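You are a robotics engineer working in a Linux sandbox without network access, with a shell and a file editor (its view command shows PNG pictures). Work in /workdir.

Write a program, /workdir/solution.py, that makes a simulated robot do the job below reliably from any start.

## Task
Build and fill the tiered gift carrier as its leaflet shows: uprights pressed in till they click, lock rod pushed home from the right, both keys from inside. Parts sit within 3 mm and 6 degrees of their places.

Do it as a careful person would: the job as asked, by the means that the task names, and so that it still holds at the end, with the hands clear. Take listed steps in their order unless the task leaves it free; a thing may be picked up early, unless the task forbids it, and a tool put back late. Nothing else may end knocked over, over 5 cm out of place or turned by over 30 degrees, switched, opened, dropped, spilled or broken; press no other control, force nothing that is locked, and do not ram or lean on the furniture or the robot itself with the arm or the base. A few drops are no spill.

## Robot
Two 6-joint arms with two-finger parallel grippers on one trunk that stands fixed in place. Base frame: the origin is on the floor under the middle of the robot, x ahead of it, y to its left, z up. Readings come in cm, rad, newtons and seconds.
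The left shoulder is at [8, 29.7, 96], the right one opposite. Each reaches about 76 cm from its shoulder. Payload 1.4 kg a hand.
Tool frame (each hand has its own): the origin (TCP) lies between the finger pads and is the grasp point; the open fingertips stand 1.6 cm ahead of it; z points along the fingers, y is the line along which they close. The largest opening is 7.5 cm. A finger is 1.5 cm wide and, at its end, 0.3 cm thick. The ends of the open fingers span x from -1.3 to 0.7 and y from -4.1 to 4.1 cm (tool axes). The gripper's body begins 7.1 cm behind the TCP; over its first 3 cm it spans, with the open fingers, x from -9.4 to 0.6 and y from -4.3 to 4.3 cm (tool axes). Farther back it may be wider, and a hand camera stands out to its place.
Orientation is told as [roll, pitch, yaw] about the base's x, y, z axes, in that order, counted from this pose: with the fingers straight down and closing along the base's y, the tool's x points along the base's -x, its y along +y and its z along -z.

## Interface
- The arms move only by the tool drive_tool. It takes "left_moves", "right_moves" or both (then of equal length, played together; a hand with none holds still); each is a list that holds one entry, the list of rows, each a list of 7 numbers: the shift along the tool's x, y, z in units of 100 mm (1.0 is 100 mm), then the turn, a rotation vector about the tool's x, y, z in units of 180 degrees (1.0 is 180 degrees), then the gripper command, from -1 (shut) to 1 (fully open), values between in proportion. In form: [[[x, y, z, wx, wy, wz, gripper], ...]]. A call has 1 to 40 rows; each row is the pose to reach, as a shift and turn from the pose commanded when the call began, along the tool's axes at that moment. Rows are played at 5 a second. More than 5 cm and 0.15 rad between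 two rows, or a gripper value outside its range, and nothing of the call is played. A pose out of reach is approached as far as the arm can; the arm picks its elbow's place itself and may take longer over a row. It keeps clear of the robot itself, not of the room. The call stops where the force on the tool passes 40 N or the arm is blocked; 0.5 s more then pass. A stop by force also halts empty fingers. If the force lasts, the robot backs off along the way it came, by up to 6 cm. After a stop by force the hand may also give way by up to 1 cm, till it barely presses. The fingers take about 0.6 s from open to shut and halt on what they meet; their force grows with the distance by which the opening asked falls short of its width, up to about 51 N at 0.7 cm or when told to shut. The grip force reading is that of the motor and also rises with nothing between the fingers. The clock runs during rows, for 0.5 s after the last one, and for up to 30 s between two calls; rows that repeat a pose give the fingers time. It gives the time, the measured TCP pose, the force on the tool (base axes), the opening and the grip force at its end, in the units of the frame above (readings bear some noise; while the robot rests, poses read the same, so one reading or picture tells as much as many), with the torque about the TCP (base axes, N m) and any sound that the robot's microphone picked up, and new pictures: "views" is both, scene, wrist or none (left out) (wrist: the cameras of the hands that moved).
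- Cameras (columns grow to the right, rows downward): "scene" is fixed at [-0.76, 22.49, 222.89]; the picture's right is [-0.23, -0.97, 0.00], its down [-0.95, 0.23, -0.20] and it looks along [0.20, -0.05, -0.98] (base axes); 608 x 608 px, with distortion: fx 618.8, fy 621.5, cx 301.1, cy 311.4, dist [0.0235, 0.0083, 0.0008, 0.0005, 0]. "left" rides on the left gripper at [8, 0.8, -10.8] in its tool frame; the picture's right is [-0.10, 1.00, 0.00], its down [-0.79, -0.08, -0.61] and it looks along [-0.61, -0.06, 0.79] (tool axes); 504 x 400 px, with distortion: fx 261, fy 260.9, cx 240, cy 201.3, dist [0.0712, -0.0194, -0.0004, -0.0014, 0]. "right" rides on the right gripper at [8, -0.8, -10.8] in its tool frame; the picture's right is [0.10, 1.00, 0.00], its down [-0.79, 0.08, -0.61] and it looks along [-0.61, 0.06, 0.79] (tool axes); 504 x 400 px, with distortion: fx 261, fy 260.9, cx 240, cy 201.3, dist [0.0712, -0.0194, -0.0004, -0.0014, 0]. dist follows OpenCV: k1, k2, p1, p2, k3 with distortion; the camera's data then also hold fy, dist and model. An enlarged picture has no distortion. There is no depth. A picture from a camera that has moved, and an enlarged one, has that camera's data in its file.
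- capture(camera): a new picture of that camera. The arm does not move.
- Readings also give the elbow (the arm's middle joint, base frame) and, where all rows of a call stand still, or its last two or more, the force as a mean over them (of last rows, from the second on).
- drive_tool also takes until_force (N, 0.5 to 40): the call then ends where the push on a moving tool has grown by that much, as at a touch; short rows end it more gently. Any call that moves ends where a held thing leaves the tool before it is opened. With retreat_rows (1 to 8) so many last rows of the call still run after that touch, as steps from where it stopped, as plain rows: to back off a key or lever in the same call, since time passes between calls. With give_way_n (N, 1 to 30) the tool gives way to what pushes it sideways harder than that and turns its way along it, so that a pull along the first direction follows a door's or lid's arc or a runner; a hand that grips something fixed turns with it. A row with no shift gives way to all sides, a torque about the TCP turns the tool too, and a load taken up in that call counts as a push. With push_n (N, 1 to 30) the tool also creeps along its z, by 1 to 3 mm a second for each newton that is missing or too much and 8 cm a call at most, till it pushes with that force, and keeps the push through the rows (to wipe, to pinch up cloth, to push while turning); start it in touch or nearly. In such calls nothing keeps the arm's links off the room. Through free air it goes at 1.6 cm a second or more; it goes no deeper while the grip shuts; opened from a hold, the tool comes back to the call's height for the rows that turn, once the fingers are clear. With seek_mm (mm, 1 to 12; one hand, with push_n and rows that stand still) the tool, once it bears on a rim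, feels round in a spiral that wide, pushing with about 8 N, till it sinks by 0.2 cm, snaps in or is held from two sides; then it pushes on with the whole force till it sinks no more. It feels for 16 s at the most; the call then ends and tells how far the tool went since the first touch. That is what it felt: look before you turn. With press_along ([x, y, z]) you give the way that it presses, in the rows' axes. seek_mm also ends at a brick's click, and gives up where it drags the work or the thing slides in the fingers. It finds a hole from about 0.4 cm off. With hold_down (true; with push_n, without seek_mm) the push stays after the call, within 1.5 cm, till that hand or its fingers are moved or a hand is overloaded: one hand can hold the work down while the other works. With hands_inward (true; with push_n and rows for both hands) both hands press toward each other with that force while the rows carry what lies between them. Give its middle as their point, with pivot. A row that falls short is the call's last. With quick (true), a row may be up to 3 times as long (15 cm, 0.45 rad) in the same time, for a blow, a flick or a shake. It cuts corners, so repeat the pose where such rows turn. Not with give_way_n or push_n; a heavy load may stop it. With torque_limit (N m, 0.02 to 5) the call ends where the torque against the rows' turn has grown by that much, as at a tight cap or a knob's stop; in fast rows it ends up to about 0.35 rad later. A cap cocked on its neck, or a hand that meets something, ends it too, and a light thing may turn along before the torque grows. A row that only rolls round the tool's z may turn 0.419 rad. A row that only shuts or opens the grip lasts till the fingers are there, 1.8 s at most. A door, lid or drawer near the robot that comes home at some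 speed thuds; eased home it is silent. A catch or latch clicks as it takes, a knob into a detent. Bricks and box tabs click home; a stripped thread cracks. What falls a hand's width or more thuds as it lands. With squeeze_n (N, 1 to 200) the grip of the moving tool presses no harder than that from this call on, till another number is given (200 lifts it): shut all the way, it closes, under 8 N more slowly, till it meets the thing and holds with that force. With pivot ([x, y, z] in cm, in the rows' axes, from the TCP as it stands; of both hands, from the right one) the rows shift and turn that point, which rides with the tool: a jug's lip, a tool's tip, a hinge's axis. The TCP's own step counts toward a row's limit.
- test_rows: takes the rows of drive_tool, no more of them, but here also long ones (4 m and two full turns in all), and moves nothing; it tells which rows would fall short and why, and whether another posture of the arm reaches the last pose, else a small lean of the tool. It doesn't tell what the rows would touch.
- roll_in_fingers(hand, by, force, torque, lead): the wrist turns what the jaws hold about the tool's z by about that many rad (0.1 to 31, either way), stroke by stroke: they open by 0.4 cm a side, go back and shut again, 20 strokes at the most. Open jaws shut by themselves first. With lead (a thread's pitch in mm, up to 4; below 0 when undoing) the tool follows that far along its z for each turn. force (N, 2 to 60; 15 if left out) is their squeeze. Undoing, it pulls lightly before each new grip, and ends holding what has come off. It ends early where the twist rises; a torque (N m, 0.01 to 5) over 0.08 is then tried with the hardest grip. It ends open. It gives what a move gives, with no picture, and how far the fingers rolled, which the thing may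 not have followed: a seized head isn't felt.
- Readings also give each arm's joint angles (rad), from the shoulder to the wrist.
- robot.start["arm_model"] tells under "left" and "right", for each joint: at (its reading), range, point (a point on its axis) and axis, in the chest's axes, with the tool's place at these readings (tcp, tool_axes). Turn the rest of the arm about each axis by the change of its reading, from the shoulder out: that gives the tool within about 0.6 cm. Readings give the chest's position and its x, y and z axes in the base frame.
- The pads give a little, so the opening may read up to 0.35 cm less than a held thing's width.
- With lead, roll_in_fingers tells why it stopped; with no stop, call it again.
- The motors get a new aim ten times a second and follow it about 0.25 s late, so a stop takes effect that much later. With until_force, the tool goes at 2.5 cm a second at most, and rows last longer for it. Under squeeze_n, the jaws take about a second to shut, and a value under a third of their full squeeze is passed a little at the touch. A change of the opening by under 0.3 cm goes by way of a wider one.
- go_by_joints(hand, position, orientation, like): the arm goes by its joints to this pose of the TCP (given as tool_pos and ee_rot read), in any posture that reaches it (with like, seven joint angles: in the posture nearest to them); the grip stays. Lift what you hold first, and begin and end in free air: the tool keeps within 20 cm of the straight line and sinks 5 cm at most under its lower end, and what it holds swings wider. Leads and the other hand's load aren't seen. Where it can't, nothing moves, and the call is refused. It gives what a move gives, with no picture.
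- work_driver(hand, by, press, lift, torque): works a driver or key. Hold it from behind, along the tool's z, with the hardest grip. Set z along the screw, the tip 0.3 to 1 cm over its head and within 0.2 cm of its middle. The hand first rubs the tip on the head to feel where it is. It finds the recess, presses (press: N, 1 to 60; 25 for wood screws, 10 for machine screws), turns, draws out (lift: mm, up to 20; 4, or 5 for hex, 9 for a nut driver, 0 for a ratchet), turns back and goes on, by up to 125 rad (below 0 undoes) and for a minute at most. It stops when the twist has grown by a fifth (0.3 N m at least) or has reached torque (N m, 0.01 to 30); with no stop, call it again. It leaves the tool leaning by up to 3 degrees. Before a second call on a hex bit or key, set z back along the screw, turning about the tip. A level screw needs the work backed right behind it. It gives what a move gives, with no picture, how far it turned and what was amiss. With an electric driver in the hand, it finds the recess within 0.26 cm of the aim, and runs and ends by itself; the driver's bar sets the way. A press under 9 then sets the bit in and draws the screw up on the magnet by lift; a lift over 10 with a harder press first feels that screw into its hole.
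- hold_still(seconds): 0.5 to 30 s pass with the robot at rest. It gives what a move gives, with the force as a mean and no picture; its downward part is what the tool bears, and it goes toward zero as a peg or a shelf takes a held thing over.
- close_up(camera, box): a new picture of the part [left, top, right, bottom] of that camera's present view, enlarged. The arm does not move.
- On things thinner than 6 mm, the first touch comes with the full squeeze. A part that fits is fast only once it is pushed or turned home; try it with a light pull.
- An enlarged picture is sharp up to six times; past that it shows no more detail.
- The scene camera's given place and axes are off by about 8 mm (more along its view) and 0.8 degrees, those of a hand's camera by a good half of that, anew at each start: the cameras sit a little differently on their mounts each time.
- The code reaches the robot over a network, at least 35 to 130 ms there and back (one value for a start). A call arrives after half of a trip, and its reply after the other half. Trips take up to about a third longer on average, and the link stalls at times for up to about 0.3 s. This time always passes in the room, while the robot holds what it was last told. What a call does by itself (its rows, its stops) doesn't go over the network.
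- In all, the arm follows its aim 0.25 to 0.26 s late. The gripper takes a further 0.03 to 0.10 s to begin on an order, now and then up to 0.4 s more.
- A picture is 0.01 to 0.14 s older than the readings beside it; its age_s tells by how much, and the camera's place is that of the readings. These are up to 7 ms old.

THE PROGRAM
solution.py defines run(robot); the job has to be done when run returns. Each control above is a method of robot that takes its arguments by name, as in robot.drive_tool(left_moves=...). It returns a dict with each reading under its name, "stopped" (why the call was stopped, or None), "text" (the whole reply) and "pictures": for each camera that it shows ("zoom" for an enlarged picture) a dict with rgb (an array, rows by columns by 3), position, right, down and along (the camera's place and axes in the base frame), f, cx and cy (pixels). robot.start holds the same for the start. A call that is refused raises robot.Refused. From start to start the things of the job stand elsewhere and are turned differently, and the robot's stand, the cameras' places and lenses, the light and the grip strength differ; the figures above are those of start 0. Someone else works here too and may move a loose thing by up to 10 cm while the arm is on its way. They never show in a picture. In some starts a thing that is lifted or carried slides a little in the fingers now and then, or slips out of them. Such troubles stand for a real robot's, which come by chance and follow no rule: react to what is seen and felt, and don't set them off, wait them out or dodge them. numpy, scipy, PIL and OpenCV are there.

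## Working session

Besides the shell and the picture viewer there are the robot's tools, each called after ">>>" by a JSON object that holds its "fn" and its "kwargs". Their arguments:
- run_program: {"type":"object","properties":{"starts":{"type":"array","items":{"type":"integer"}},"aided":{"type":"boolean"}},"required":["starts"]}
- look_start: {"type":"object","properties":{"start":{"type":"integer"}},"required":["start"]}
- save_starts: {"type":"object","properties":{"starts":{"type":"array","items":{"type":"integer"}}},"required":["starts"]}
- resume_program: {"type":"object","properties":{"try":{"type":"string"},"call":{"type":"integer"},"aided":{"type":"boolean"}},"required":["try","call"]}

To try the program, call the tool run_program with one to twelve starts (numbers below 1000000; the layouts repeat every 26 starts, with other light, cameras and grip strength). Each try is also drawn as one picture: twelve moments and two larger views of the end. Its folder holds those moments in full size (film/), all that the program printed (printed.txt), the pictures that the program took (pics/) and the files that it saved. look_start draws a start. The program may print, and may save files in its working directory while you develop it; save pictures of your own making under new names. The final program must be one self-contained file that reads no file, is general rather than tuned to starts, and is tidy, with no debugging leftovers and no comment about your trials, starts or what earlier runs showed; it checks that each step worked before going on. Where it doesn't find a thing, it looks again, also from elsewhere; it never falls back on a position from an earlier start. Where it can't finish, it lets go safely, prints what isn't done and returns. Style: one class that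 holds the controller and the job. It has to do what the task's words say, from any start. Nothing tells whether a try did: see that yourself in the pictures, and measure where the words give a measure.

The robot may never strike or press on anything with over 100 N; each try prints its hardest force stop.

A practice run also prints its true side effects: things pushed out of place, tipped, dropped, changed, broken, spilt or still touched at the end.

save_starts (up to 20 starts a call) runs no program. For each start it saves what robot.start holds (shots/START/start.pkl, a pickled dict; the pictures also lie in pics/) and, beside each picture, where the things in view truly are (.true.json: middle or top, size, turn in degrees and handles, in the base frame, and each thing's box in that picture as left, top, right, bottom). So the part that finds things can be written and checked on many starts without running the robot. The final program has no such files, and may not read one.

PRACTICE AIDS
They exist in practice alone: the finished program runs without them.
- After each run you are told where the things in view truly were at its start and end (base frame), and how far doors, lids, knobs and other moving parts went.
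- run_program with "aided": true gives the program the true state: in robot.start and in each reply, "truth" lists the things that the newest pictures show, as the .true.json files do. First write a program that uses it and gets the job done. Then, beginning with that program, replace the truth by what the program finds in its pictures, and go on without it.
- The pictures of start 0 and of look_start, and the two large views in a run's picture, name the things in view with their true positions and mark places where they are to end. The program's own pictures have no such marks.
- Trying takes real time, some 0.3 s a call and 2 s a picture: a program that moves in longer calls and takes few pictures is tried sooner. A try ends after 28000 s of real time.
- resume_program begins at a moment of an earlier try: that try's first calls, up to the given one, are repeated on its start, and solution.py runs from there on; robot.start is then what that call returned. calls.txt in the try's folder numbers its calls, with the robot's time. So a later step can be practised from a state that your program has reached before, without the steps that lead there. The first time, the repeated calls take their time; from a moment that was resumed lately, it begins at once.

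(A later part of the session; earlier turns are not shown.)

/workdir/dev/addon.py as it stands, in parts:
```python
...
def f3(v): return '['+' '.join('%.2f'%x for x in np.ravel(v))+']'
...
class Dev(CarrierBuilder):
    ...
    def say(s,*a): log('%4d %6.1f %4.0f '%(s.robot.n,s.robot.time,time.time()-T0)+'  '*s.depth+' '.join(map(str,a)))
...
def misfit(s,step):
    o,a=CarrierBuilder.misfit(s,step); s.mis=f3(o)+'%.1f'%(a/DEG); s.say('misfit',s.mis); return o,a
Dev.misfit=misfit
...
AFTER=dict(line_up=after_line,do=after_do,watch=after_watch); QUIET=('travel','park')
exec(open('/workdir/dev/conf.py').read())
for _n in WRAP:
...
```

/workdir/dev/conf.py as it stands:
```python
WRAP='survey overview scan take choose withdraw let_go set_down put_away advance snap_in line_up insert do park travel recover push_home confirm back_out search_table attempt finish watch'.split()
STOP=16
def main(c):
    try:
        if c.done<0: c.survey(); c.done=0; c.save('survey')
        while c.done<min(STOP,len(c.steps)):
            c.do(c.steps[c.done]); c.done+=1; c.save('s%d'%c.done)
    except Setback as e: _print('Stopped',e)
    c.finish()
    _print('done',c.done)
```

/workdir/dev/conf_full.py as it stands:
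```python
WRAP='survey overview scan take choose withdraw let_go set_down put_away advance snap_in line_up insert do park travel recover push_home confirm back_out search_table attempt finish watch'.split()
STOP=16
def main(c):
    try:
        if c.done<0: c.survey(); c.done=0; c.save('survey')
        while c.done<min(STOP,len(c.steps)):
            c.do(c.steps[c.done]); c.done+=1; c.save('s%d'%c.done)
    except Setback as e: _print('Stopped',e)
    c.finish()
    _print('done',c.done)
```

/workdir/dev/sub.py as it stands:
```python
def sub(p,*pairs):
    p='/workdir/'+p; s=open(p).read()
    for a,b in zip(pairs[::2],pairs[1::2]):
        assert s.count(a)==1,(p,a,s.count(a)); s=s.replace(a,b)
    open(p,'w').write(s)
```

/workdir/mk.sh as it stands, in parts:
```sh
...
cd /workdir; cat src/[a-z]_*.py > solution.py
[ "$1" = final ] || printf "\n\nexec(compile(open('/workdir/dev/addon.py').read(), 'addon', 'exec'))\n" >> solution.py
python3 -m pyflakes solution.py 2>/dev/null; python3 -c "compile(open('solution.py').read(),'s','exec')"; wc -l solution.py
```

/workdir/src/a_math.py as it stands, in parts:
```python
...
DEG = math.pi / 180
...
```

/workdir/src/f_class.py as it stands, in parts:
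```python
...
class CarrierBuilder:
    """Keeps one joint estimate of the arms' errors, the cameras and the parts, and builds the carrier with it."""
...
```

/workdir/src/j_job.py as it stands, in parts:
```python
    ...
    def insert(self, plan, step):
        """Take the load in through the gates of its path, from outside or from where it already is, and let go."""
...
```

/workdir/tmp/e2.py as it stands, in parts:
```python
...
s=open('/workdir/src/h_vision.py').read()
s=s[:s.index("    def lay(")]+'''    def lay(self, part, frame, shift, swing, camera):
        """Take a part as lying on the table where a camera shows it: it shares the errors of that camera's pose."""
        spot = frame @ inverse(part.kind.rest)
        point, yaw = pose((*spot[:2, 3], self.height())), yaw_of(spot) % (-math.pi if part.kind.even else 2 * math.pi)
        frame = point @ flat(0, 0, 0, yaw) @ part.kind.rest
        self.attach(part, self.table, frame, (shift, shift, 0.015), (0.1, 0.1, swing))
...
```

```bash
cd /workdir && cat src/h_vision.py src/i_plan.py
```

```text
    # ------------------------------------------------------------ looking

    def picture(self, camera, points=None):
        """A new picture, enlarged so that it just holds the points."""
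        size = camera.lens.size
        half, middle = size / 2, size / 2
        if points is not None:
            pixels, depths = project(Record(frame=self.pose_of(camera), **vars(camera.lens)), points)
            pixels, finest = np.clip(pixels, 0, size), 0.028 * camera.lens.f / max(depths.mean(), 1.0)
            half = min(max((np.ptp(pixels, axis=0) / size).max() + 0.04, 1 / 6, finest), 1) * size / 2
            middle = np.clip((pixels.min(0) + pixels.max(0)) / 2, half, size - half)
        reply = self.call('close_up', camera=camera.name, box=np.r_[middle - half, middle + half].round().astype(int).tolist())
        view = make_view(reply['pictures']['zoom'], self.pose_of(camera))
        view.camera = camera
        return view

    def screens(self, leave=()):
        """All that can hide something: both arms and the parts."""
        parts = [part for part in self.parts if not any(part is other for other in leave)]
        return self.bodies(parts) + [body for hand in self.hands for body in self.robot_bodies(hand)]

    def haze_rates(self, view, node):
        """How a node seems to shift with the state: a hand's camera misjudges the distance of the hand's load."""
        hand, rates = view.camera.parent, np.zeros((3, len(self.state)))
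        if hand and node is hand.load:
            rates[:, hand.haze.start] = node.kind.haze * unit(self.middle(node) - view.frame[:3, 3])
        return rates

    def see(self, view, nodes, least=0.55, others=None):
        """Fit the nodes' shapes to the view together and learn from those that match. Each is told its match."""
        view.frame = self.pose_of(view.camera)
        owners = visible_edges(view, self.bodies(nodes), self.screens(nodes) if others is None else others, -10)
        amounts = np.bincount(owners.owner, owners.weight, len(nodes))
        for node in nodes:
            node.match, node.amount = 0.0, 0.0
        nodes = [node for node, amount in zip(nodes, amounts) if amount > 6]
        if not nodes:
            return
        rates = np.array([self.rates_of(node) for node in nodes]) - self.rates_of(view.camera)
        hazes = np.array([self.haze_rates(view, node) for node in nodes])
        rates[:, :3] += hazes
        sizes, axes = np.linalg.eigh(self.doubt)
        root = axes * np.sqrt(np.maximum(sizes, 0))
        sizes, axes = np.linalg.svd(np.vstack(rates) @ root, full_matrices=False)[1:]
        basis = root @ axes[sizes > 1e-5].T

        def posed(values):
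            state = self.state + basis @ values
            back = view.frame @ inverse(self.pose_of(view.camera, state))
            return [(node.shape, shifted(back @ self.pose_of(node, state), haze @ state)) for node, haze in zip(nodes, hazes)]

        result = fit(view, posed, rates @ basis, self.screens(nodes) if others is None else others, least)
        if result:
            self.state = self.state + basis @ result.values
            self.doubt = self.doubt - basis @ (np.eye(len(result.values)) - result.spread) @ basis.T
            view.frame = self.pose_of(view.camera)
            for node, match, amount in zip(nodes, result.matches, result.amounts):
                node.match, node.amount = min(1.0, match / node.shape.clarity), amount

    def known(self):
        return [part for part in self.parts if part.known]

    def agreement(self, parts):
        """How much of the parts' edges the last view confirmed, and how much it should have shown."""
        parts = [part for part in parts if part.known]
        return np.array([sum(part.match * part.amount for part in parts), sum(part.amount for part in parts)])

    def family(self, part):
        return [other for other in self.known() if other is part or other.parent is part]

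    def unsettle(self, part, shifts, turns):
        """Grow the doubt about a part in the ways that it can have shifted."""
        if part.parent.arm:
            self.loosen(part, self.pose_of(part.parent) @ pose(Z), (0.4, 0.02, 0.4), (0.7, 8, 0.7))
        else:
            self.loosen(part, pose(self.middle(part)), shifts, turns)

    def reconsider(self, view, prior, witnesses, good, doubt_more):
        """If the witnesses fit less than well, fit the view afresh with more doubt; keep that if it is clearly better.

        The prior is the estimate as it was before the view; it is returned with the doubt that proved right.
        """
        support, shown = self.agreement(witnesses)
        if shown < 8 or support > good * shown:
            return prior
        steady, scores = (self.state, self.doubt), [(part.match, part.amount) for part in self.known()]
        self.state, self.doubt = prior[0], prior[1].copy()
        doubt_more()
        looser = self.state, self.doubt
        self.see(view, self.known())
        better, visible = self.agreement(witnesses)
        if better > max(support + 2, (support / shown + 0.1) * visible, 0.55 * visible):
            return looser
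        self.state, self.doubt = steady
        for part, score in zip(self.known(), scores):
            part.match, part.amount = score
        return prior

    def study(self, view, suspect=None, shifts=0.5, turns=7):
        """Learn from a view. A poor fit may mean that the suspect has shifted, or that an arm is far off its reading."""
        prior = self.state, self.doubt
        self.see(view, self.known())
        if suspect:
            prior = self.reconsider(view, prior, self.family(suspect), 0.8, lambda: self.unsettle(suspect, shifts, turns))
        for hand in self.hands:
            witnesses = [part for part in self.known() if (part is hand.load) != (view.camera is hand.camera)]
            prior = self.reconsider(view, prior, witnesses, 0.7, lambda: self.distrust(hand))

    def look(self, camera, points=None, suspect=None, shifts=0.5, turns=7):
        self.study(self.picture(camera, points), suspect, shifts, turns)

    def blur(self, hand, tool, part, twists):
        """How much of the doubt (twists) about a part would be left after a picture taken with the tool there."""
        view = Record(frame=tool @ inverse(self.pose_of(hand)) @ self.pose_of(hand.camera), **vars(hand.camera.lens))
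        screens = self.bodies(other for other in self.parts if other is not part) + self.gripper(tool, 6.0)
        edges = visible_edges(view, self.bodies([part]), screens)
        rows = (edges.normals[:, None] @ edges.rates)[:, 0] @ twists
        return np.sqrt(np.trace(np.linalg.inv(rows.T @ (rows * edges.weight[:, None]) + np.eye(twists.shape[1]))))

    def sight_jaws(self, hand):
        """Learn how a camera sits on its hand from the open jaws."""
        tool = self.pose_of(hand)
        view = self.picture(hand.camera, apply(tool, corners((-2, -4.6, -2), (0.7, 4.6, 2.5))))
        jaws = [self.add_node(hand, inverse(tool) @ frame, shape=shape, known=True)
                for shape, frame in self.gripper(tool, hand.opening)[:2]]
        for jaw in jaws:
            self.loosen(jaw, tool, 0.04, 0.15)
        self.see(view, jaws, 0.5, [])

    def taken(self, shape, frame):
        """Whether a known part already stands on that spot of the table."""
        spot = np.array([[*apply(frame, shape.middle)[:2], self.height() + 0.6]])
        return gap_to(spot, [(block(other.hull.min(0), other.hull.max(0), 0), place)
                             for other, place in self.bodies(self.parts)])[0] < 0.4

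    def find(self, views):
        """Search the views for the parts that aren't known, the large ones first."""
        for names in (('base', 'round', 'slotted', 'lid', 'bar', 'upright'), ('rod', 'finger', 'tin'), ('key',)):
            sorts = {(part.name, *part.colours): part for part in self.parts if not part.known and part.name in names}
            found = []
            for view in views if sorts else ():
                view.frame = self.pose_of(view.camera)
                colours = without(view, colour_map(view, self.height()), self.bodies(self.parts))
                for sort, part in sorts.items():
                    found += [(quality, sort, view, inverse(view.frame) @ frame) for quality, frame in
                              sightings(view, colours, part.kind, part.kind.rest, part.colours, self.height(), self.screens())]
            for quality, sort, view, local in sorted(found, key=lambda entry: -entry[0]):
                part = next((part for part in self.parts if not part.known and (part.name, *part.colours) == sort), None)
                frame = self.pose_of(view.camera) @ local
                if part and quality > 0.55 and not self.taken(part.shape, frame):
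                    self.lay(part, frame, 0.5, 4, view.camera)
                    self.see(view, [part])
                    part.known = part.match > 0.55

    def lay(self, part, frame, shift, swing, camera):
        """Take a part as lying on the table where a camera shows it: it shares the errors of that camera's pose."""
        spot = frame @ inverse(part.kind.rest)
        point, yaw = pose((*spot[:2, 3], self.height())), yaw_of(spot) % (-math.pi if part.kind.even else 2 * math.pi)
        frame = point @ flat(0, 0, 0, yaw) @ part.kind.rest
        self.attach(part, self.table, frame, (shift, shift, 0.015), (0.1, 0.1, swing))
        rates = carried(inverse(point)) @ (self.rates_of(camera) - self.rates_of(self.table))
        sight = point[:3, 3] - self.pose_of(camera)[:3, 3]
        rates[:3] -= np.outer(sight / sight[2], rates[2])
        rates[3:5] = 0
        spread = np.eye(len(self.state))
        spread[part.slot] += carried(inverse(frame) @ point) @ rates
        self.doubt = spread @ self.doubt @ spread.T

    # ------------------------------------------------------------ planning how to hold a part

    def make_leg(self, part, grips, frames, offsets, costs, spare, back, leans=(0,)):
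        """Each grip with the part at each of the frames: the tool poses on the way there, and what each hand makes of them."""
        tools = np.array(frames)[None] @ np.array([grip.tool for grip in grips])[:, None]
        widths = np.array([[grip.width] for grip in grips])
        costs = np.hstack([costs + np.zeros(tools.shape[:2]) + ((widths + 1.5) * lean) ** 2 * 6 for lean in leans])
        tools = np.hstack([leaned(tools, widths, lean) for lean in leans])
        tools = np.stack([pose(offset) @ tools for offset in [0 * Z, *offsets]] + [tools @ pose(-Z * back)], axis=2)
        room = np.array([joint_room(hand.arm, tools).min(-1) for hand in self.hands])
        cost = np.where((room > 0.07) & (costs < 7), cramp(room), np.inf) + costs
        return Record(part=part, grips=grips, frames=list(frames) * len(leans), tools=tools, cost=cost, spare=spare,
                      checked=np.zeros(cost.shape, bool),
                      obstacles=self.bodies(other for other in self.parts if other is not part) + [self.trunk])

    def check(self, leg, index):
        """Add what the clearances and the arm's errors cost for one way to hold the part."""
        hand, grip, least = self.hands[index[0]], leg.grips[index[1]], 9.0
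        tools, own, beyond = leg.tools[index[1:]], [(leg.part.shape, leg.frames[index[2]])], 0.0
        for number, tool in enumerate(tools):
            movers = self.gripper(tool, grip.width + 2 * leg.spare)
            least = min(least, gap_between(movers, leg.obstacles), gap_between(movers, own) + 0.3 if number == 0 else 9)
            if least < 0.15:
                break
            body, arm = skins(movers), self.arm_bodies(hand, joint_angles(hand.arm, tool))[1:]
            body = body[np.linalg.norm(body - tool[:3, 3], axis=1) > 4.5]
            least = min(least, self.free_gaps(body).min() - 0.3, gap_between(arm, leg.obstacles[:-1]) - 0.9)
            beyond = max(beyond, -0.3 - self.free_gaps(skins(arm[1:])).min())
        extra = np.inf
        if least >= 0.15 and beyond < 2:
            true, read = joint_room(hand.arm, np.array([tools, [self.reading_for(hand, tool) for tool in tools]])).min(1)
            if read > 0.015:
                extra = 2 * max(0.0, 0.7 - least) ** 2 / least + 12 * beyond ** 2 + max(0.0, cramp(read) - cramp(true))
        leg.checked[index], leg.cost[index] = True, leg.cost[index] + extra

    def grip_costs(self, part, grips):
        """For each hand and grip; those like one that has failed cost more."""
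        costs = np.array([[grip.cost for grip in grips]] * 2)
        for hand, tool in part.failed:
            costs[int(hand is self.hands[1])] += [0.4 + 2 * math.exp(-(apart(tool, grip.tool)[1] / 0.25) ** 2) for grip in grips]
        return costs

    def best_of(self, leg, costs=0.0, only=None):
        """The cheapest way to do a single leg, with any hand or only one: the hand, its pose and the part's."""
        costs = costs + np.array([[0 if only is None or only is hand else np.inf] for hand in self.hands])
        for _ in range(1500):
            totals = leg.cost + costs[..., None]
            index = np.unravel_index(totals.argmin(), totals.shape)
            if not np.isfinite(totals[index]):
                break
            if leg.checked[index]:
                return self.hands[index[0]], leg.tools[index[1:]][0], leg.frames[index[2]]
            self.check(leg, index)
        raise Setback('no hand gets there')

    def cheapest(self, part, pick, place, stage=None):
        """The cheapest way from the pick to the place, by way of a second grip at the stage if there is one."""
        grips = self.grip_costs(part, part.kind.grips)
        for _ in range(5000):
            first, second = pick.cost.min(-1) + grips, place.cost.min(-1) + grips
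            if stage is None:
                totals = first + place.cost.min(-1)
                taking = giving = np.unravel_index(totals.argmin(), totals.shape)
                uses = []
            else:
                halves = [(half[..., None] + stage.cost).reshape(-1, len(stage.frames)) for half in (first, second)]
                totals = halves[0].min(0) + halves[1].min(0)
                taking, giving = (np.unravel_index(half[:, totals.argmin()].argmin(), first.shape) for half in halves)
                uses = [(stage, (*taking, totals.argmin())), (stage, (*giving, totals.argmin()))]
            if not np.isfinite(totals.min()):
                break
            uses = [(pick, (*taking, pick.cost[taking].argmin())), *uses, (place, (*giving, place.cost[giving].argmin()))]
            waiting = [(leg, index) for leg, index in (uses[0], uses[-1], *uses[1:-1]) if not leg.checked[index]]
            if not waiting:
                (_, start), (leg, end) = uses[:2]
                return Record(part=part, cost=totals.min(), hand=self.hands[taking[0]], grip=part.kind.grips[taking[1]],
                              pick=pick.tools[start[1:]][0], goal=leg.frames[end[2]], staged=stage is not None,
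                              astray=part.parent is self.base)
            self.check(*waiting[0])
        return None

    def places(self, part, step):
        """The poses, in the base's frame, in which the part may be let go, and their costs."""
        places = [(step.place @ twin, 0.0) for twin in part.kind.twins]
        if part.name == 'key':
            places = [(step.place @ pose((-short, 0, 0.06), turn(Y * 2 * DEG)), short ** 2) for short in (0.9, 1.3)]
        if part.name in ('finger', 'tin') and step.place[0, 3]:
            for lean in (7 * DEG, 12 * DEG):
                tipped = pose(Z * part.shape.hull[:, 0].max() * math.sin(lean), turn(-Y * lean * np.sign(step.place[0, 3])))
                places += [(step.place @ tipped @ twin, 40 * lean ** 2) for twin in part.kind.twins]
        return places

    def stages(self, part):
        """Free spots on the table, near the robot, where the part could be set down for another grip."""
        others, spots = self.bodies(other for other in self.parts if other is not part), []
        for x, y, yaw in self.random.uniform((self.front, -42, 0), (50, 42, 2 * math.pi), (1500, 3)):
            frame = flat(x, y, self.height(), yaw) @ part.kind.rest
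            points = apply(frame, part.shape.skin)
            if len(spots) < 150 and points[:, 0].min() > self.front + 1 and gap_to(points, others).min() > 1.5:
                spots.append(frame)
        return spots

    def plan(self, part, step, patient=True):
        """How to take a part to its place, or to a spot from which another grip can."""
        base = self.site(step)
        frames, costs = zip(*self.places(part, step))
        path = [offset + (step.place[:3, 3] - frames[0][:3, 3]) * (1, 1, 0) for offset in step.path]
        offsets = [base[:3, :3] @ offset for offset in path]
        offsets += [offsets[0] * share for share in (0.25, 0.5, 0.75) if np.linalg.norm(offsets[0]) > 8]
        kind, lying = part.kind, [self.pose_of(part) @ twin for twin in part.kind.twins[:None if part.kind.even else 1]]
        pick = self.make_leg(part, kind.grips, lying, [Z * 2.5], 0.0, 0.5, 5.0, kind.leans)
        place = self.make_leg(part, kind.grips, [base @ frame for frame in frames], offsets, np.array(costs), 0.3, 0.0)
        plans = [self.cheapest(part, pick, place)]
        if plans[0] is None or plans[0].cost > 6 and patient:
            spots = self.stages(part)
            if spots:
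                plans.append(self.cheapest(part, pick, place, self.make_leg(part, kind.grips, spots, [Z * 2.5], 1.5, 0.5, 5.0)))
        best = min((plan for plan in plans if plan), key=lambda plan: plan.cost, default=None)
        if best:
            best.path = [shifted(inverse(base) @ best.goal, offset) for offset in path + [0 * Z]]
        return best

    def vantage(self, hand, part, twists):
        """A pose of the tool, well clear of everything, from which its camera tells these freedoms of a part."""
        frame, middle = self.pose_of(part), self.middle(part)
        lead = pose(-EYE - (17 + part.shape.radius) * unit((-0.45, 0, 1)))
        tools = [flat(*middle, heading * DEG) @ pose(rotation=turn(-Y * tilt * DEG) @ DOWN) @ lead
                 for heading in range(0, 360, 20) for tilt in (-10, 5, 20, 35)]
        tools = [tool for tool in tools if joint_room(hand.arm, tool) > 0.1]
        if not tools:
            raise Setback('no hand gets there')
        costs = [[4 * self.blur(hand, tool, part, twists) + 0.5 * apart(tool, self.pose_of(hand))[1]] for tool in tools]
        views = [Record(tool=inverse(frame) @ tool, width=5.0) for tool in tools]
        return self.best_of(self.make_leg(part, views, [frame], [X, -X, Y, -Y, -Z], np.array(costs), 0.5, 0.0), only=hand)[1]

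    def fence(self):
        """A stand rises just behind the parts as they are laid out, on either side: keep the hands short of there."""
        if self.base.known:
            points, (x, y, _) = skins(self.bodies(self.parts)), self.middle(self.base)
            left, right = (points[side * (points[:, 1] - y - 8) > 0, 0].max(initial=x + 14) + 4 for side in (1, -1))
            self.stands, self.front = Record(split=y + 8, left=left, right=right), points[:, 0].min()

    def site(self, step):
        """The base's frame, as the part that bears this step's part has it."""
        return self.pose_of(step.support.part) @ inverse(step.support.seat) if step.support else self.pose_of(self.base)

    def choose(self, step, patient):
        """The best plan among the loose parts that would do for a step."""
        parts = [part for part in self.known() if part.name == step.kind and step.colours in (None, part.colours)
                 and not any(other.part is part for other in self.steps)]
        astray = [part for part in parts if part.parent is self.base]
        plans = [plan for plan in (self.plan(part, step, patient) for part in astray or parts) if plan]
        if not plans:
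            raise Setback('no hand can take it there' if parts else 'it is not found')
        return min(plans, key=lambda plan: plan.cost)
```

```bash
cd /workdir && cat src/a_math.py src/b_shapes.py src/c_parts.py
```

```text
import math
from contextlib import suppress
from itertools import product
from types import SimpleNamespace as Record

import cv2
import numpy as np
from scipy.spatial import ConvexHull
from scipy.spatial.transform import Rotation

X, Y, Z = np.eye(3)
DEG = math.pi / 180
DOWN = np.diag([-1.0, 1.0, -1.0])


# ---------------------------------------------------------------- poses (4 x 4, cm)

def turn(vector):
    return cv2.Rodrigues(np.asarray(vector, float))[0]


def turn_of(matrix):
    return Rotation.from_matrix(matrix[:3, :3]).as_rotvec()


def pose(position=(0, 0, 0), rotation=None):
    result = np.eye(4)
    result[:3, 3] = position
    if rotation is not None:
        result[:3, :3] = rotation
    return result


def flat(x, y, z, yaw=0.0):
    return pose((x, y, z), turn(Z * yaw))


def yaw_of(frame):
    return math.atan2(frame[1, 0], frame[0, 0])


def inverse(frame):
    return pose(-frame[:3, :3].T @ frame[:3, 3], frame[:3, :3].T)


def apply(frame, points):
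    return np.asarray(points, float) @ frame[:3, :3].T + frame[:3, 3]


def shifted(frame, shift):
    return pose(frame[:3, 3] + shift, frame[:3, :3])


def blend(first, second, share):
    swing = turn(share * turn_of(second[:3, :3] @ first[:3, :3].T))
    return pose(first[:3, 3] + share * (second[:3, 3] - first[:3, 3]), swing @ first[:3, :3])


def apart(first, second):
    """Distance and angle between two poses."""
    return (np.linalg.norm(first[:3, 3] - second[:3, 3]),
            np.linalg.norm(turn_of(first[:3, :3].T @ second[:3, :3])))


def screw(twist):
    """The rigid motion of a twist (velocity at the origin, then turn)."""
    shift, spin = twist[:3], twist[3:]
    once = np.cross(spin, shift)
    return pose(shift + once / 2 + np.cross(spin, once) / 6, turn(spin))


def carried(frame):
    """The matrix that takes twists in a frame's own axes into the outer ones."""
    axes = frame[:3, :3]
    return np.block([[axes, np.cross(frame[:3, 3], axes.T).T], [np.zeros((3, 3)), axes]])


def freedom(frame, shifts, turns):
    """Twists (columns) of one standard deviation along and about the axes of a frame."""
    axes, pivot = frame[:3, :3].T, frame[:3, 3]
    columns = [np.r_[axis * size, 0, 0, 0] for axis, size in zip(axes, np.broadcast_to(shifts, 3)) if size]
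    columns += [np.r_[np.cross(pivot, axis), axis] * size * DEG
                for axis, size in zip(axes, np.broadcast_to(turns, 3)) if size]
    return np.array(columns).T


def unit(vector):
    return np.asarray(vector, float) / np.linalg.norm(vector)


# ---------------------------------------------------------------- shapes: convex solids and the edges that a camera sees

def corners(low, high):
    return np.array([(x, y, z) for x in (low[0], high[0]) for y in (low[1], high[1]) for z in (low[2], high[2])], float)


def planes_of(points):
    """The faces of the convex hull as rows (normal, offset), negative inside."""
    return np.unique(np.round(ConvexHull(points).equations, 5), axis=0)


def box_edges(low, high, leave=()):
    """Edges of a box as (start, end, normal, normal, sharp), without those of the faces to leave."""
    edges = []
    for along in range(3):
        u, v = (along + 1) % 3, (along + 2) % 3
        for side_u in (-1, 1):
            for side_v in (-1, 1):
                first, second = side_u * np.eye(3)[u], side_v * np.eye(3)[v]
                if any(first @ face > 0.5 or second @ face > 0.5 for face in leave):
                    continue
                start = np.where(first + second > 0, high, low).astype(float)
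                end = start.copy()
                end[along] = high[along]
                edges.append((start, end, first, second, True))
    return edges


def outline(points, normal):
    """A closed line on a face."""
    return [(a, b, normal, normal, True) for a, b in zip(points, np.roll(points, -1, axis=0))]


def rectangle(centre, u, v, normal):
    centre = np.asarray(centre, float)
    return outline(np.array([centre - u - v, centre + u - v, centre + u + v, centre - u + v]), normal)


def ring(centre, axis, radius, sides=32):
    u = unit(np.cross(axis, Y if abs(axis[1]) < 0.9 else Z))
    angles = np.arange(sides)[:, None] * 2 * math.pi / sides
    return np.asarray(centre, float) + radius * (np.cos(angles) * u + np.sin(angles) * np.cross(axis, u))


def drum_edges(start, end, radius, rims=True, end_radius=None):
    """Rims of a cylinder or cone, and its side lines, which show only where they bound it."""
    start, end = np.asarray(start, float), np.asarray(end, float)
    axis = unit(end - start)
    rays = ring((0, 0, 0), axis, 1.0)
    rings = start + radius * rays, end + (end_radius or radius) * rays
    sides = rays + np.roll(rays, -1, axis=0)
    sides /= np.linalg.norm(sides, axis=1)[:, None]
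    edges = [(a, b, n, m, False) for a, b, n, m in zip(*rings, sides, np.roll(sides, 1, axis=0))]
    for points, face in zip(rings, (-axis, axis)) if rims else ():
        edges += [(a, b, face, n, True) for a, b, n in zip(points, np.roll(points, -1, axis=0), sides)]
    return edges


def drum(start, end, radius):
    axis = unit(np.subtract(end, start))
    return np.vstack([ring(start, axis, radius, 10), ring(end, axis, radius, 10)])


def skin_of(solid, spacing):
    """Points spread over the surface of a convex solid."""
    points = []
    for a, b, c in solid[ConvexHull(solid).simplices]:
        count = math.ceil(3 * max(np.linalg.norm(side) for side in (a - b, b - c, c - a)) / spacing)
        u, v = (grid.ravel() for grid in np.meshgrid(*[np.linspace(0, 1, count + 1)] * 2))
        points.append((a + u[:, None] * (b - a) + v[:, None] * (c - a))[u + v <= 1.001])
    points = np.vstack(points)
    points = points[np.argsort(-np.linalg.norm(points - solid.mean(0), axis=1))]
    return points[np.unique(np.round(points / spacing), axis=0, return_index=True)[1]]


def gap_to(points, bodies, limit=2.5):
    """For each point, a lower bound of its distance to the bodies (shape, pose), up to the limit."""
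    gaps = np.full(len(points), limit)
    for shape, frame in bodies:
        offsets = points - apply(frame, shape.middle)
        near = np.flatnonzero(np.einsum('ij,ij->i', offsets, offsets) < (shape.radius + limit) ** 2)
        if len(near):
            local = apply(inverse(frame), points[near]).T
            for planes in shape.solids:
                gaps[near] = np.minimum(gaps[near], (planes[:, :3] @ local + planes[:, 3:]).max(0))
    return gaps


def skins(bodies):
    return np.vstack([apply(frame, shape.skin) for shape, frame in bodies] + [np.zeros((0, 3))])


def gap_between(movers, bodies):
    """The clearance between two sets of bodies."""
    points, others = skins(movers), skins(bodies)
    others = others[((others > points.min(0) - 1) & (others < points.max(0) + 1)).all(1)]
    return min(gap_to(points, bodies).min(), gap_to(others, movers).min(initial=9))


def make_shape(solids, edges, spacing=0.35, grain=1.0, clarity=1.0):
    """Solids (corner lists) hide things and are kept clear of; edges are cut into sample points.

    `clarity` is the share of the edges that a picture can be expected to show.
    """
    rows = []
    for start, end, first, second, sharp in edges:
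        length = np.linalg.norm(end - start)
        count = max(1, round(length / spacing + 0.013))
        step = (end - start) / count
        rows += [np.r_[start + step * (k + 0.5), step, first, second, sharp] for k in range(count)]
    rows = np.array(rows).reshape(-1, 13)
    hull = np.vstack(solids)
    middle = (hull.min(0) + hull.max(0)) / 2
    return Record(solids=[planes_of(solid) for solid in solids], pieces=solids, hull=hull, middle=middle,
                  skin=np.vstack([skin_of(solid, grain) for solid in solids]) if grain else hull,
                  radius=np.linalg.norm(hull - middle, axis=1).max(), points=rows[:, :3], steps=rows[:, 3:6],
                  normals=(rows[:, 6:9], rows[:, 9:12]), sharp=rows[:, 12] > 0, clarity=clarity)


# ---------------------------------------------------------------- the parts and the robot's hand (cm)

def frame_solids(bottom, top):
    """The four walls of a tier."""
    return [corners((-8, -6, bottom), (8, -5.55, top)), corners((-8, 5.55, bottom), (8, 6, top)),
            corners((-8, -6, bottom), (-7.55, 6, top)), corners((7.55, -6, bottom), (8, 6, top))]


def base_shape():
    slab = (-10.7, -6.6, 0.27), (10.7, 6.6, 1.8)
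    edges = box_edges(*slab) + box_edges((-8, -6, 1.8), (8, 6, 2.39))
    for level in (1.8, 2.39):
        edges += rectangle((0, 0, level), X * 7.55, Y * 5.55, Z)
    for side in (-1, 1):
        edges += rectangle((side * 8.7, 0, 1.8), X * 0.615, Y * 1.26, Z)
    return make_shape([corners(*slab)] + frame_solids(1.8, 2.39), edges)


def tray_shape(hollows):
    edges = box_edges((-8, -6, 0.62), (8, 6, 4.48)) + hollows
    for level in (1.79, 4.48):
        edges += rectangle((0, 0, level), X * 7.55, Y * 5.55, Z)
    return make_shape([corners((-7.5, -5.5, 0), (7.5, 5.5, 1.79))] + frame_solids(0.62, 4.48), edges)


def round_tray_shape():
    wells = [ring((x, y, 1.79), Z, 2.18) for x in (-3.6, 3.6) for y in (-2.6, 2.6)]
    return tray_shape([edge for well in wells for edge in outline(well, Z)])


def slotted_tray_shape():
    return tray_shape([edge for x in (-4.6, 0, 4.6) for edge in rectangle((x, 0, 1.79), X * 1.575, Y * 4.285, Z)])


def lid_shape():
    plate, knob = ((-8, -6, 0.62), (8, 6, 1.17)), ((-1.39, -1.18, 1.17), (1.39, 1.18, 3.38))
    edges = box_edges(*plate) + box_edges(*knob)
    for inset in (0.885, 1.065):
        edges += rectangle((0, 0, 1.17), X * (8 - inset), Y * (6 - inset), Z)
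    for side in (-1, 1):
        edges += rectangle((side * 1.39, 0, 2.28), Y * 0.5, Z * 0.5, side * X)
    return make_shape([corners(*plate), corners(*knob)], edges)


def upright_shape():
    """The origin is on the lower shoulder; z runs up its length and x through its holes."""
    body = (-0.6, -1.8, 0), (0.6, 1.8, 14.72)
    foot = (-0.6, -1.21, -1.09), (0.6, 1.21, 0)
    head = (-0.6, -0.99, 14.72), (0.6, 0.99, 17.31)
    edges = [edge for box in (body, foot, head) for edge in box_edges(*box, leave=(Z, -Z))]
    edges += rectangle((0, 0, -1.24), X * 0.45, Y * 1.06, -Z) + rectangle((0, 0, 17.56), X * 0.35, Y * 0.74, Z)
    for side in (-1, 1):
        for level, half in ((10.1, 0.425), (16.3, 0.38)):
            edges += rectangle((side * 0.6, 0, level), Y * half, Z * half, side * X)
        for level, inner, face in ((0, 1.21, -Z), (14.72, 0.99, Z)):
            outer = np.array([0.6, side * 1.8, level])
            edges.append((outer, outer - 1.2 * X, face, side * Y, True))
            edges += [(np.array([x, side * inner, level]), np.array([x, side * 1.8, level]), face, X * x / 0.6, True)
                      for x in (-0.6, 0.6)]
    return make_shape([corners(*body), corners(*foot), corners(*head)], edges, 0.25)


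def bar_shape():
    plank = (-10.7, -1.8, 0), (10.7, 1.8, 1.2)
    holes = [edge for x in (-8.7, 8.7) for edge in rectangle((x, 0, 1.2), X * 0.665, Y * 1.05, Z)]
    return make_shape([corners(*plank)], box_edges(*plank) + holes, 0.25)


def key_shape():
    """The origin is under the head's shoulder; the shank points along x."""
    head, shank = ((-1.16, -0.7, 0), (0, 0.7, 1.6)), ((0, -0.3, 0.03), (2.07, 0.3, 0.63))
    return make_shape([corners(*head), corners(*shank)], box_edges(*head) + box_edges(*shank, leave=(-X,)), 0.1, 0.5)


def rod_shape():
    """The origin is on the axis at the head's shoulder; the tip points along -x."""
    neck, tip, head = -18.95 * X, -19.45 * X, (0.15 * X, 1.9 * X)
    edges = drum_edges(0 * X, neck, 0.29, False) + drum_edges(neck, tip, 0.29, False, 0.08) + drum_edges(*head, 0.75)
    return make_shape([drum(0 * X, neck, 0.27), drum(*head, 0.73)], edges, 0.2, clarity=0.75)


def tin_shape():
    edges = drum_edges(0.15 * Z, 2.5 * Z, 2.09)
    edges += [edge for radius in (1.575, 1.695) for edge in outline(ring(2.6 * Z, Z, radius), Z)]
    return make_shape([drum(0 * Z, 2.5 * Z, 2.07)], edges)


def finger_shape():
    brick = (-1.47, -4.17, 0.03), (1.47, 4.17, 2.16)
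    return make_shape([corners(*brick)], box_edges(*brick), 0.2)


def jaw_shape(side):
    """One finger of a gripper in the tool frame, with its pad at y = 0."""
    def placed(points):
        return np.array(points, float) * (1, side, 1)

    back = placed([(0.65, 0.3, 1.57), (0.65, 0.77, -1.07), (0.65, 2.3, -4.76)])
    slope = placed([(0.65, 0, 1.57), (-0.6, 0, 1.57), (-5.16, 0.19, -3.6)])
    tip = placed([(0.65, 0.03, 1.6), (0.65, 0.27, 1.6)])
    edges = [(a, b, X, X, True) for a, b in ((back[0], back[1]), (back[1], back[2]), (tip[0], tip[1]))]
    edges += [(a, b, -side * Y, -side * Y, True) for a, b in zip(slope, slope[1:])]
    point = [(x, y, 1.58) for x in (-0.58, 0.62) for y in (0.02, 0.28)]
    knee = [(x, y, -1.0) for x in (-2.8, 0.62) for y in (0.12, 0.72)]
    root = [(x, y, z) for x, z in ((-6.1, -4.7), (0.62, -4.7)) for y in (0.25, 2.25)]
    solids = [placed(point + knee), placed(knee + root), placed(corners((-9.4, 0.2, -6.2), (0.62, 2.6, -4.75)))]
    return make_shape(solids, edges, 0.12, 0.9)


def palm_shape():
    camera = apply(pose((8.8, 0, -12.55), turn(-Y * 37.6 * DEG)), corners((-1.3, -2.1, -1.3), (1.3, 2.1, 1.3)))
    return make_shape([corners((-9.4, -4.4, -8.8), (0.7, 4.4, -6.1)), corners((-9.3, -2.9, -14.7), (-1.5, 2.9, -8.8)),
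                       corners((-1.5, -0.9, -13.3), (8, 0.9, -12.3)), camera], [], grain=1.6)


def wrist_shape():
    """The origin is where the last two axes meet; z points to the knuckle and x to the motor that stands out ahead."""
    knuckle, motor = drum((0, -3.6, 7.4), (0, 3.6, 7.4), 3.4), drum((3.5, 0, 0), (9.4, 0, 0), 3.3)
    bracket = np.vstack([corners((0, -2.6, 5), (3.5, 2.6, 9.5)), corners((3.5, -2.6, 0), (8.5, 2.6, 3))])
    return make_shape([knuckle, motor, bracket, corners((-3.4, -3.6, -3.6), (3.5, 3.6, 3.6))], [], grain=2.0)


def block(low, high, grain=3.0):
    return make_shape([corners(low, high)], [], grain=grain)


# ---------------------------------------------------------------- the kinds of parts and the ways to hold them

TIP = 1.6  # how far the fingertips stand ahead of the grasp point
EYE = np.array([8, 0, -10.8])  # where a hand's camera sits
TILTS = np.arange(-54, 55, 6) * DEG


def resting(shape, rotation=np.eye(3)):
    """The pose of a shape that lies on the plane z = 0, its footprint centred on the origin."""
    hull = shape.hull @ rotation.T
    return pose(np.r_[-(hull.min(0) + hull.max(0))[:2] / 2, max(0, -hull[:, 2].min())], rotation)


def grips_of(rest, holds, tilts=TILTS, steep=0.0):
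    """Tool poses in the part's frame, for holds (x, y, lowest height, heading of the jaws, width, cost) as it rests.

    `steep` is the cost of tilts at which the hand's camera sees the part only from its end.
    """
    grips = []
    for (x, y, floor, heading, width, cost), side, tilt in product(holds, (0, math.pi), tilts):
        axes = turn(Z * (heading + side - math.pi / 2)) @ turn(-Y * tilt) @ DOWN
        tip = np.r_[(x, y) + 0.4 * axes[:2, 2], floor + 0.65 * abs(math.sin(tilt))]
        cost += 0.5 * (tilt - 15 * DEG) ** 2 + steep * np.clip(tilt / (18 * DEG) - 1.4, 0, 1.2) ** 2
        grips.append(Record(tool=inverse(rest) @ pose(tip - TIP * axes[:, 2], axes), width=width, cost=cost))
    return grips


def leaned(tools, widths, lean):
    """Tool poses (..., 4, 4) tipped so that one jaw is lower, and raised so that it comes no lower than before."""
    axes = np.cross(Z, tools[..., :3, 1])
    swing = Rotation.from_rotvec(lean * axes.reshape(-1, 3)).as_matrix().reshape(*axes.shape, 3)
    pivots = tools[..., :3, 3] + (TIP - 0.5) * tools[..., :3, 2]
    result = tools.copy()
    result[..., :3, :3] = swing @ tools[..., :3, :3]
    result[..., :3, 3] = pivots - (TIP - 0.5) * result[..., :3, 2]
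    result[..., 2, 3] += (widths / 2 + 0.3) * abs(math.sin(lean)) - 0.5 * (1 - math.cos(lean))
    return result


def make_kind(shape, colours, holds, turns=2, axis=Z, rotation=np.eye(3), squeeze=200, tilts=TILTS, steep=0.0, leans=(),
              pushes=(), play=(0.06, 0.5), engaged=0.3, haze=0.0):
    """A kind of part. It looks the same in so many `turns` about its `axis`, and rests on the table in this `rotation`.

    `play` is how far (cm, degrees) it can move in its place, and `engaged` how near to there it may be let go.
    `haze` is the doubt (cm) about its distance from a hand's camera that comes from judging that by its size.
    """
    rest = resting(shape, rotation)
    twins = [pose(rotation=turn(axis * 2 * math.pi * k / turns)) for k in range(turns)]
    grips = [grip for grip in grips_of(rest, holds, tilts, steep)
             if gap_to(apply(grip.tool, [EYE]), [(shape, np.eye(4))], 9)[0] > 3.5]
    return Record(shape=shape, colours=colours, rest=rest, grips=grips, twins=twins, squeeze=squeeze, play=play,
                  even=turns > 1 and abs((rotation @ axis)[2]) > 0.9, pushes=grips_of(rest, pushes), haze=haze,
                  leans=np.r_[0, leans, np.negative(leans)] * DEG, engaged=engaged)


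def all_kinds():
    along, across = 0.0, math.pi / 2
    walls = [(x, -5.775, 2.7, across, 0.45, 0.02 * x * x) for x in (-4, -2, 0, 2, 4)]
    walls += [(7.775, y, 2.7, along, 0.45, 1.0) for y in (-3.9, 3.9)]
    return dict(
        base=make_kind(base_shape(), ['wood'], []),
        round=make_kind(round_tray_shape(), ['red', 'gold'], walls),
        slotted=make_kind(slotted_tray_shape(), ['red', 'gold'], walls),
        lid=make_kind(lid_shape(), ['red', 'gold'], [(0, 0, 1.6, across, 2.36, 0), (0, 0, 1.6, along, 2.78, 0)]),
        bar=make_kind(
            bar_shape(), ['wood'],
            [(x, 0, 0.12, across, 3.6, 0.015 * x * x) for x in (0, 3, 6, 8, 9.5)] + [(10.03, 0, 0.2, along, 1.33, 2.0)],
            leans=(5, 10, 15), play=(0.04, 0.3), engaged=0.8),
        upright=make_kind(
            upright_shape(), ['wood'], [(x, 0, 0.12, across, 3.6, 0.02 * (x + 1.5) ** 2) for x in (-4, -1.5, 1, 3.5)],
            rotation=turn(Y * math.pi / 2), tilts=np.r_[-48:-20:3, 21:49:3] * DEG, play=(0.03, 0.3), engaged=0.9),
        rod=make_kind(
            rod_shape(), ['gold', 'wood'], [(9.75, 0, 0.12, across, 1.45, 0), (7.0, 0, 0.1, across, 0.58, 1.0)],
            turns=24, axis=X, rotation=turn(-Y * 1.35 * DEG), leans=(7, 14, 21, 28), play=(0.08, 0.3), engaged=0.6,
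            pushes=[(11.3, 0, 0.1, heading, 0, 0) for heading in (along, across)], haze=0.15),
        finger=make_kind(
            finger_shape(), None, [(0, y, 1.25, along, 2.97, 0.05 * y * y) for y in (0, 2)],
            squeeze=25, steep=1.5, leans=(7, 12), play=(0.06, 1), engaged=0.4, haze=0.2),
        tin=make_kind(
            tin_shape(), None, [(0, 0, 1.35, along, 4.18, 0), (0, 0, 1.65, along, 4.18, 0.4)],
            turns=24, squeeze=25, steep=1.0, leans=(6, 10), engaged=0.5, haze=0.12),
        key=make_kind(
            key_shape(), ['gold'], [(-1.05, 0, 0.4, across, 1.4, 0), (-1.04, 0, 0.8, along, 1.16, 1.5)],
            turns=1, squeeze=25, play=(0.06, 2), engaged=0.2, haze=0.2,
            pushes=[(-2.3, 0, 0.55, heading * DEG, 0, 0) for heading in range(0, 180, 30)]))
```

```bash
cd /workdir && python3 - <<'E'
import sys; sys.path.insert(0,'dev')
from sub import sub
sub('dev/addon.py',"o,a=CarrierBuilder.misfit(s,step); s.mis=f3(o)+'%.1f'%(a/DEG); s.say('misfit',s.mis); return o,a","o,t,a=CarrierBuilder.misfit(s,step); s.mis=f3(o)+'tilt %.2f yaw %.1f'%(t,a/DEG); s.say('misfit',s.mis); return o,t,a")
for f in ('dev/conf.py','dev/conf_full.py'):
    sub(f,"finish watch'","finish watch examine reach_for drop_off nudge'")
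E
./mk.sh; cat dev/judge.py; cat sm; cat dev/full.py; cat lg l2
```

```text
1953 solution.py
# judge.py RUNS : last true pose of every part in the base's frame (aided runs)
exec(open('/workdir/dev/lib.py').read()); import sys,glob,os
WANT={'upright':[(8.7,0,10.0),(-8.7,0,10.0)],'round':[(0,0,4.1)],'slotted':[(0,0,8.0)],'lid':[(0,0,11.35)],'rod':[(0.6,0,11.8)],'bar':[(0,0,17.2)],
 'key':[(8.55,0,18.6),(-8.55,0,18.6)],'tin':[(x,y,4.1) for x in(-3.6,3.6) for y in (-2.6,2.6)],'finger':[(x,0,7.8) for x in(-4.6,0,4.6)]}
for pat in sys.argv[1:]:
  for d in sorted(glob.glob('/workdir/runs/%s*'%pat)):
    run=os.path.basename(d); B=None; last={}
    for e in raw(run):
        T=e.get('r',{}).get('truth') if e['name']!='aim' else None
        for t in T or []:
            if t['name']=='carrier base': B=flat(*t['centre'][:2],74,t['yaw']*DEG)
        if T and B is not None and any(t['name']=='carrier base' for t in T):
            for t in T:
                k=(from_truth(t) or [None])[0]
                if k in WANT:
                    p=apply(inverse(B),t['centre']); w=min(WANT[k],key=lambda w:np.linalg.norm(p-w))
                    if np.linalg.norm(p-w)<2.5: last[k,w]=(p-w,(t['yaw']-yaw_of(B)/DEG+45)%90-45)
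    print(run,len(last),' '.join('%s%s y%.0f'%(k,np.round(o,2),y) for (k,w),(o,y) in last.items() if k=='key' or np.linalg.norm(o)>0.22 or k not in('tin','upright') and abs(y)>3))
#!/bin/bash
# sm run : one line a step (V=1), else only the troubles
for r in $(ls -d /workdir/runs/$1*); do python3 - $r <<'PY'
import sys,re,os
out=[];adv=None;V=os.environ.get('V');n=0;w=[0,0,0];T=0
for l in open(sys.argv[1]+'/log.txt'):
    w=l.split()
    if not w or not w[0].isdigit():
        if 'Error' in l: out.append('\n'+l.strip()[:150])
        continue
    n=int(w[0]); t=' '.join(w[3:]); T=w[2]
    if t.startswith('>do'): out.append('\n%d %s:'%(n,t[4:]))
    elif t.startswith('plan'): out.append('NOPLAN' if 'None' in t else re.sub(r"plan \('(.)\w+', 'cost ([\d.]+)', '(\w?)\w*', 'w', ([\d.]+).*",r"\1\2\3/w\4",t))
    elif t.startswith('>advance'): adv=n
    elif t.startswith('<advance'): out.append('a%d%s'%(n-adv,'' if w[4]=='True' else 'FAIL'))
    elif t.startswith('SETBACK'):
        if not out or not out[-1].startswith('!%d'%n): out.append('!%d %s!'%(n,t[8:90]))
    elif t.startswith('DONE'): out.append('= '+re.sub(r'(?<!\d)0\.','.',t[t.index('['):]))
    elif t.startswith(('>push','>observe','>recover','>put_away','>set_down','>scan','NOTE')): out.append(t.split()[0] if not t.startswith('NOTE') else t)
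    if 'heard' in t: out.append('~'+re.search(r'heard: (\w+)',t).group(1))
L=' '.join(out).split('\n')
def odd(l): return '!' in l or 'FAIL' in l or 'Error' in l or 'NOTE' in l or 'thud' in l or re.search(r' a\d\d',l) or l.count('>scan')>4
print('==',os.path.basename(sys.argv[1]),'calls',n,'real',T,'done',sum(' = ' in l for l in L))
for l in L:
    if l.strip() and (V or odd(l)): print(l[:int(os.environ.get('W',420))])
PY
done
exec(open('/workdir/dev/lib.py').read())
exec(compile(''.join(open(f).read() for f in sorted(glob.glob('/workdir/src/[f-z]_*.py'))),'class','exec'))
import json
def ck(pat):
    class U(pickle.Unpickler):
        def find_class(s,m,n): return globals().get(n) or super().find_class(m,n)
    d=U(open(sorted(glob.glob(pat))[-1],'rb')).load(); c=CarrierBuilder.__new__(CarrierBuilder); c.__dict__=d['d']; c.robot=Record(start=d['start'])
    c.kinds,old,c.steps=all_kinds(),c.steps,leaflet()
    for a,b in zip(c.steps,old):
        if hasattr(b,'part'): a.part,a.seat,a.done=b.part,b.seat,b.done
    for p in c.parts: p.kind=c.kinds[p.name]; p.shape=p.kind.shape
    f=CarrierBuilder(c.robot); c.links,c.palm,c.jaws=f.links,f.palm,f.jaws
    return c
def shot(c,run,n):
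    "the view of call n of a run, with the readings of then"
    R=raw(run); e=[e for e in R if e['n']==n and e['name']=='close_up'][0]; c.note([x['r'] for x in R if x['n']<n and x['name']=='drive_tool'][-1])
    k=[x['n'] for x in R if x['name']=='close_up'].index(n); d=glob.glob('/workdir/runs/%s*'%run)[0]
    f=sorted(glob.glob(d+'/pics/*zoom.json'),key=lambda f:int(os.path.basename(f).split('_')[0]))[-len([x for x in R if x['name']=='close_up']):][k]
    p=json.load(open(f)); p['rgb']=cv2.imread(f[:-4]+'png')[...,::-1]; cam=c.scene if e['kw']['camera']=='scene' else [h.camera for h in c.hands if h.name==e['kw']['camera']][0]
    v=make_view(p,c.pose_of(cam)); v.camera=cam; return v
def wire(view,bodies,im=None,col=(0,255,255)):
    if im is None: im=(255*(view.rgb[...,::-1]/255.)**0.7).astype(np.uint8).copy()
    for shape,F in bodies:
        for piece in shape.pieces:
            u,dp=project(view,apply(F,piece))
            if dp.min()>2: cv2.polylines(im,[cv2.convexHull(u.round().astype(np.int32))],True,col,1,cv2.LINE_AA)
    return im
#!/bin/bash
# lg [run] from to : compact log
r=$(ls -d /workdir/runs/$1 2>/dev/null || ls -d /workdir/runs/$1* | tail -1); awk -v a=${2:-0} -v b=${3:-99999} '($1+0>=a && $1+0<=b) || $1+0==0' $r/log.txt | sed -E 's/^ *([0-9]+) +[0-9.]+ +([0-9]+) +/\1 /; s/ +/ /g; s/([^0-9])0\.([0-9][0-9])/\1.\2/g' | cut -c1-${W:-210}
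#!/bin/bash
# l2 run from to : shorter log
W=400 ./lg $1 $2 $3 | grep -v "^[a-z0]" | grep -vE ">park|>attempt|>choose" | sed -E 's/ op [0-9./]+//; s/cmd \[[^]]*\] got \[[^]]*\] //; s/held.*//; s/(base|upr|rou|slo|tin|fin|lid|rod|bar|key)[a-z]*:/\1/g' | cut -c1-${W:-170}
```

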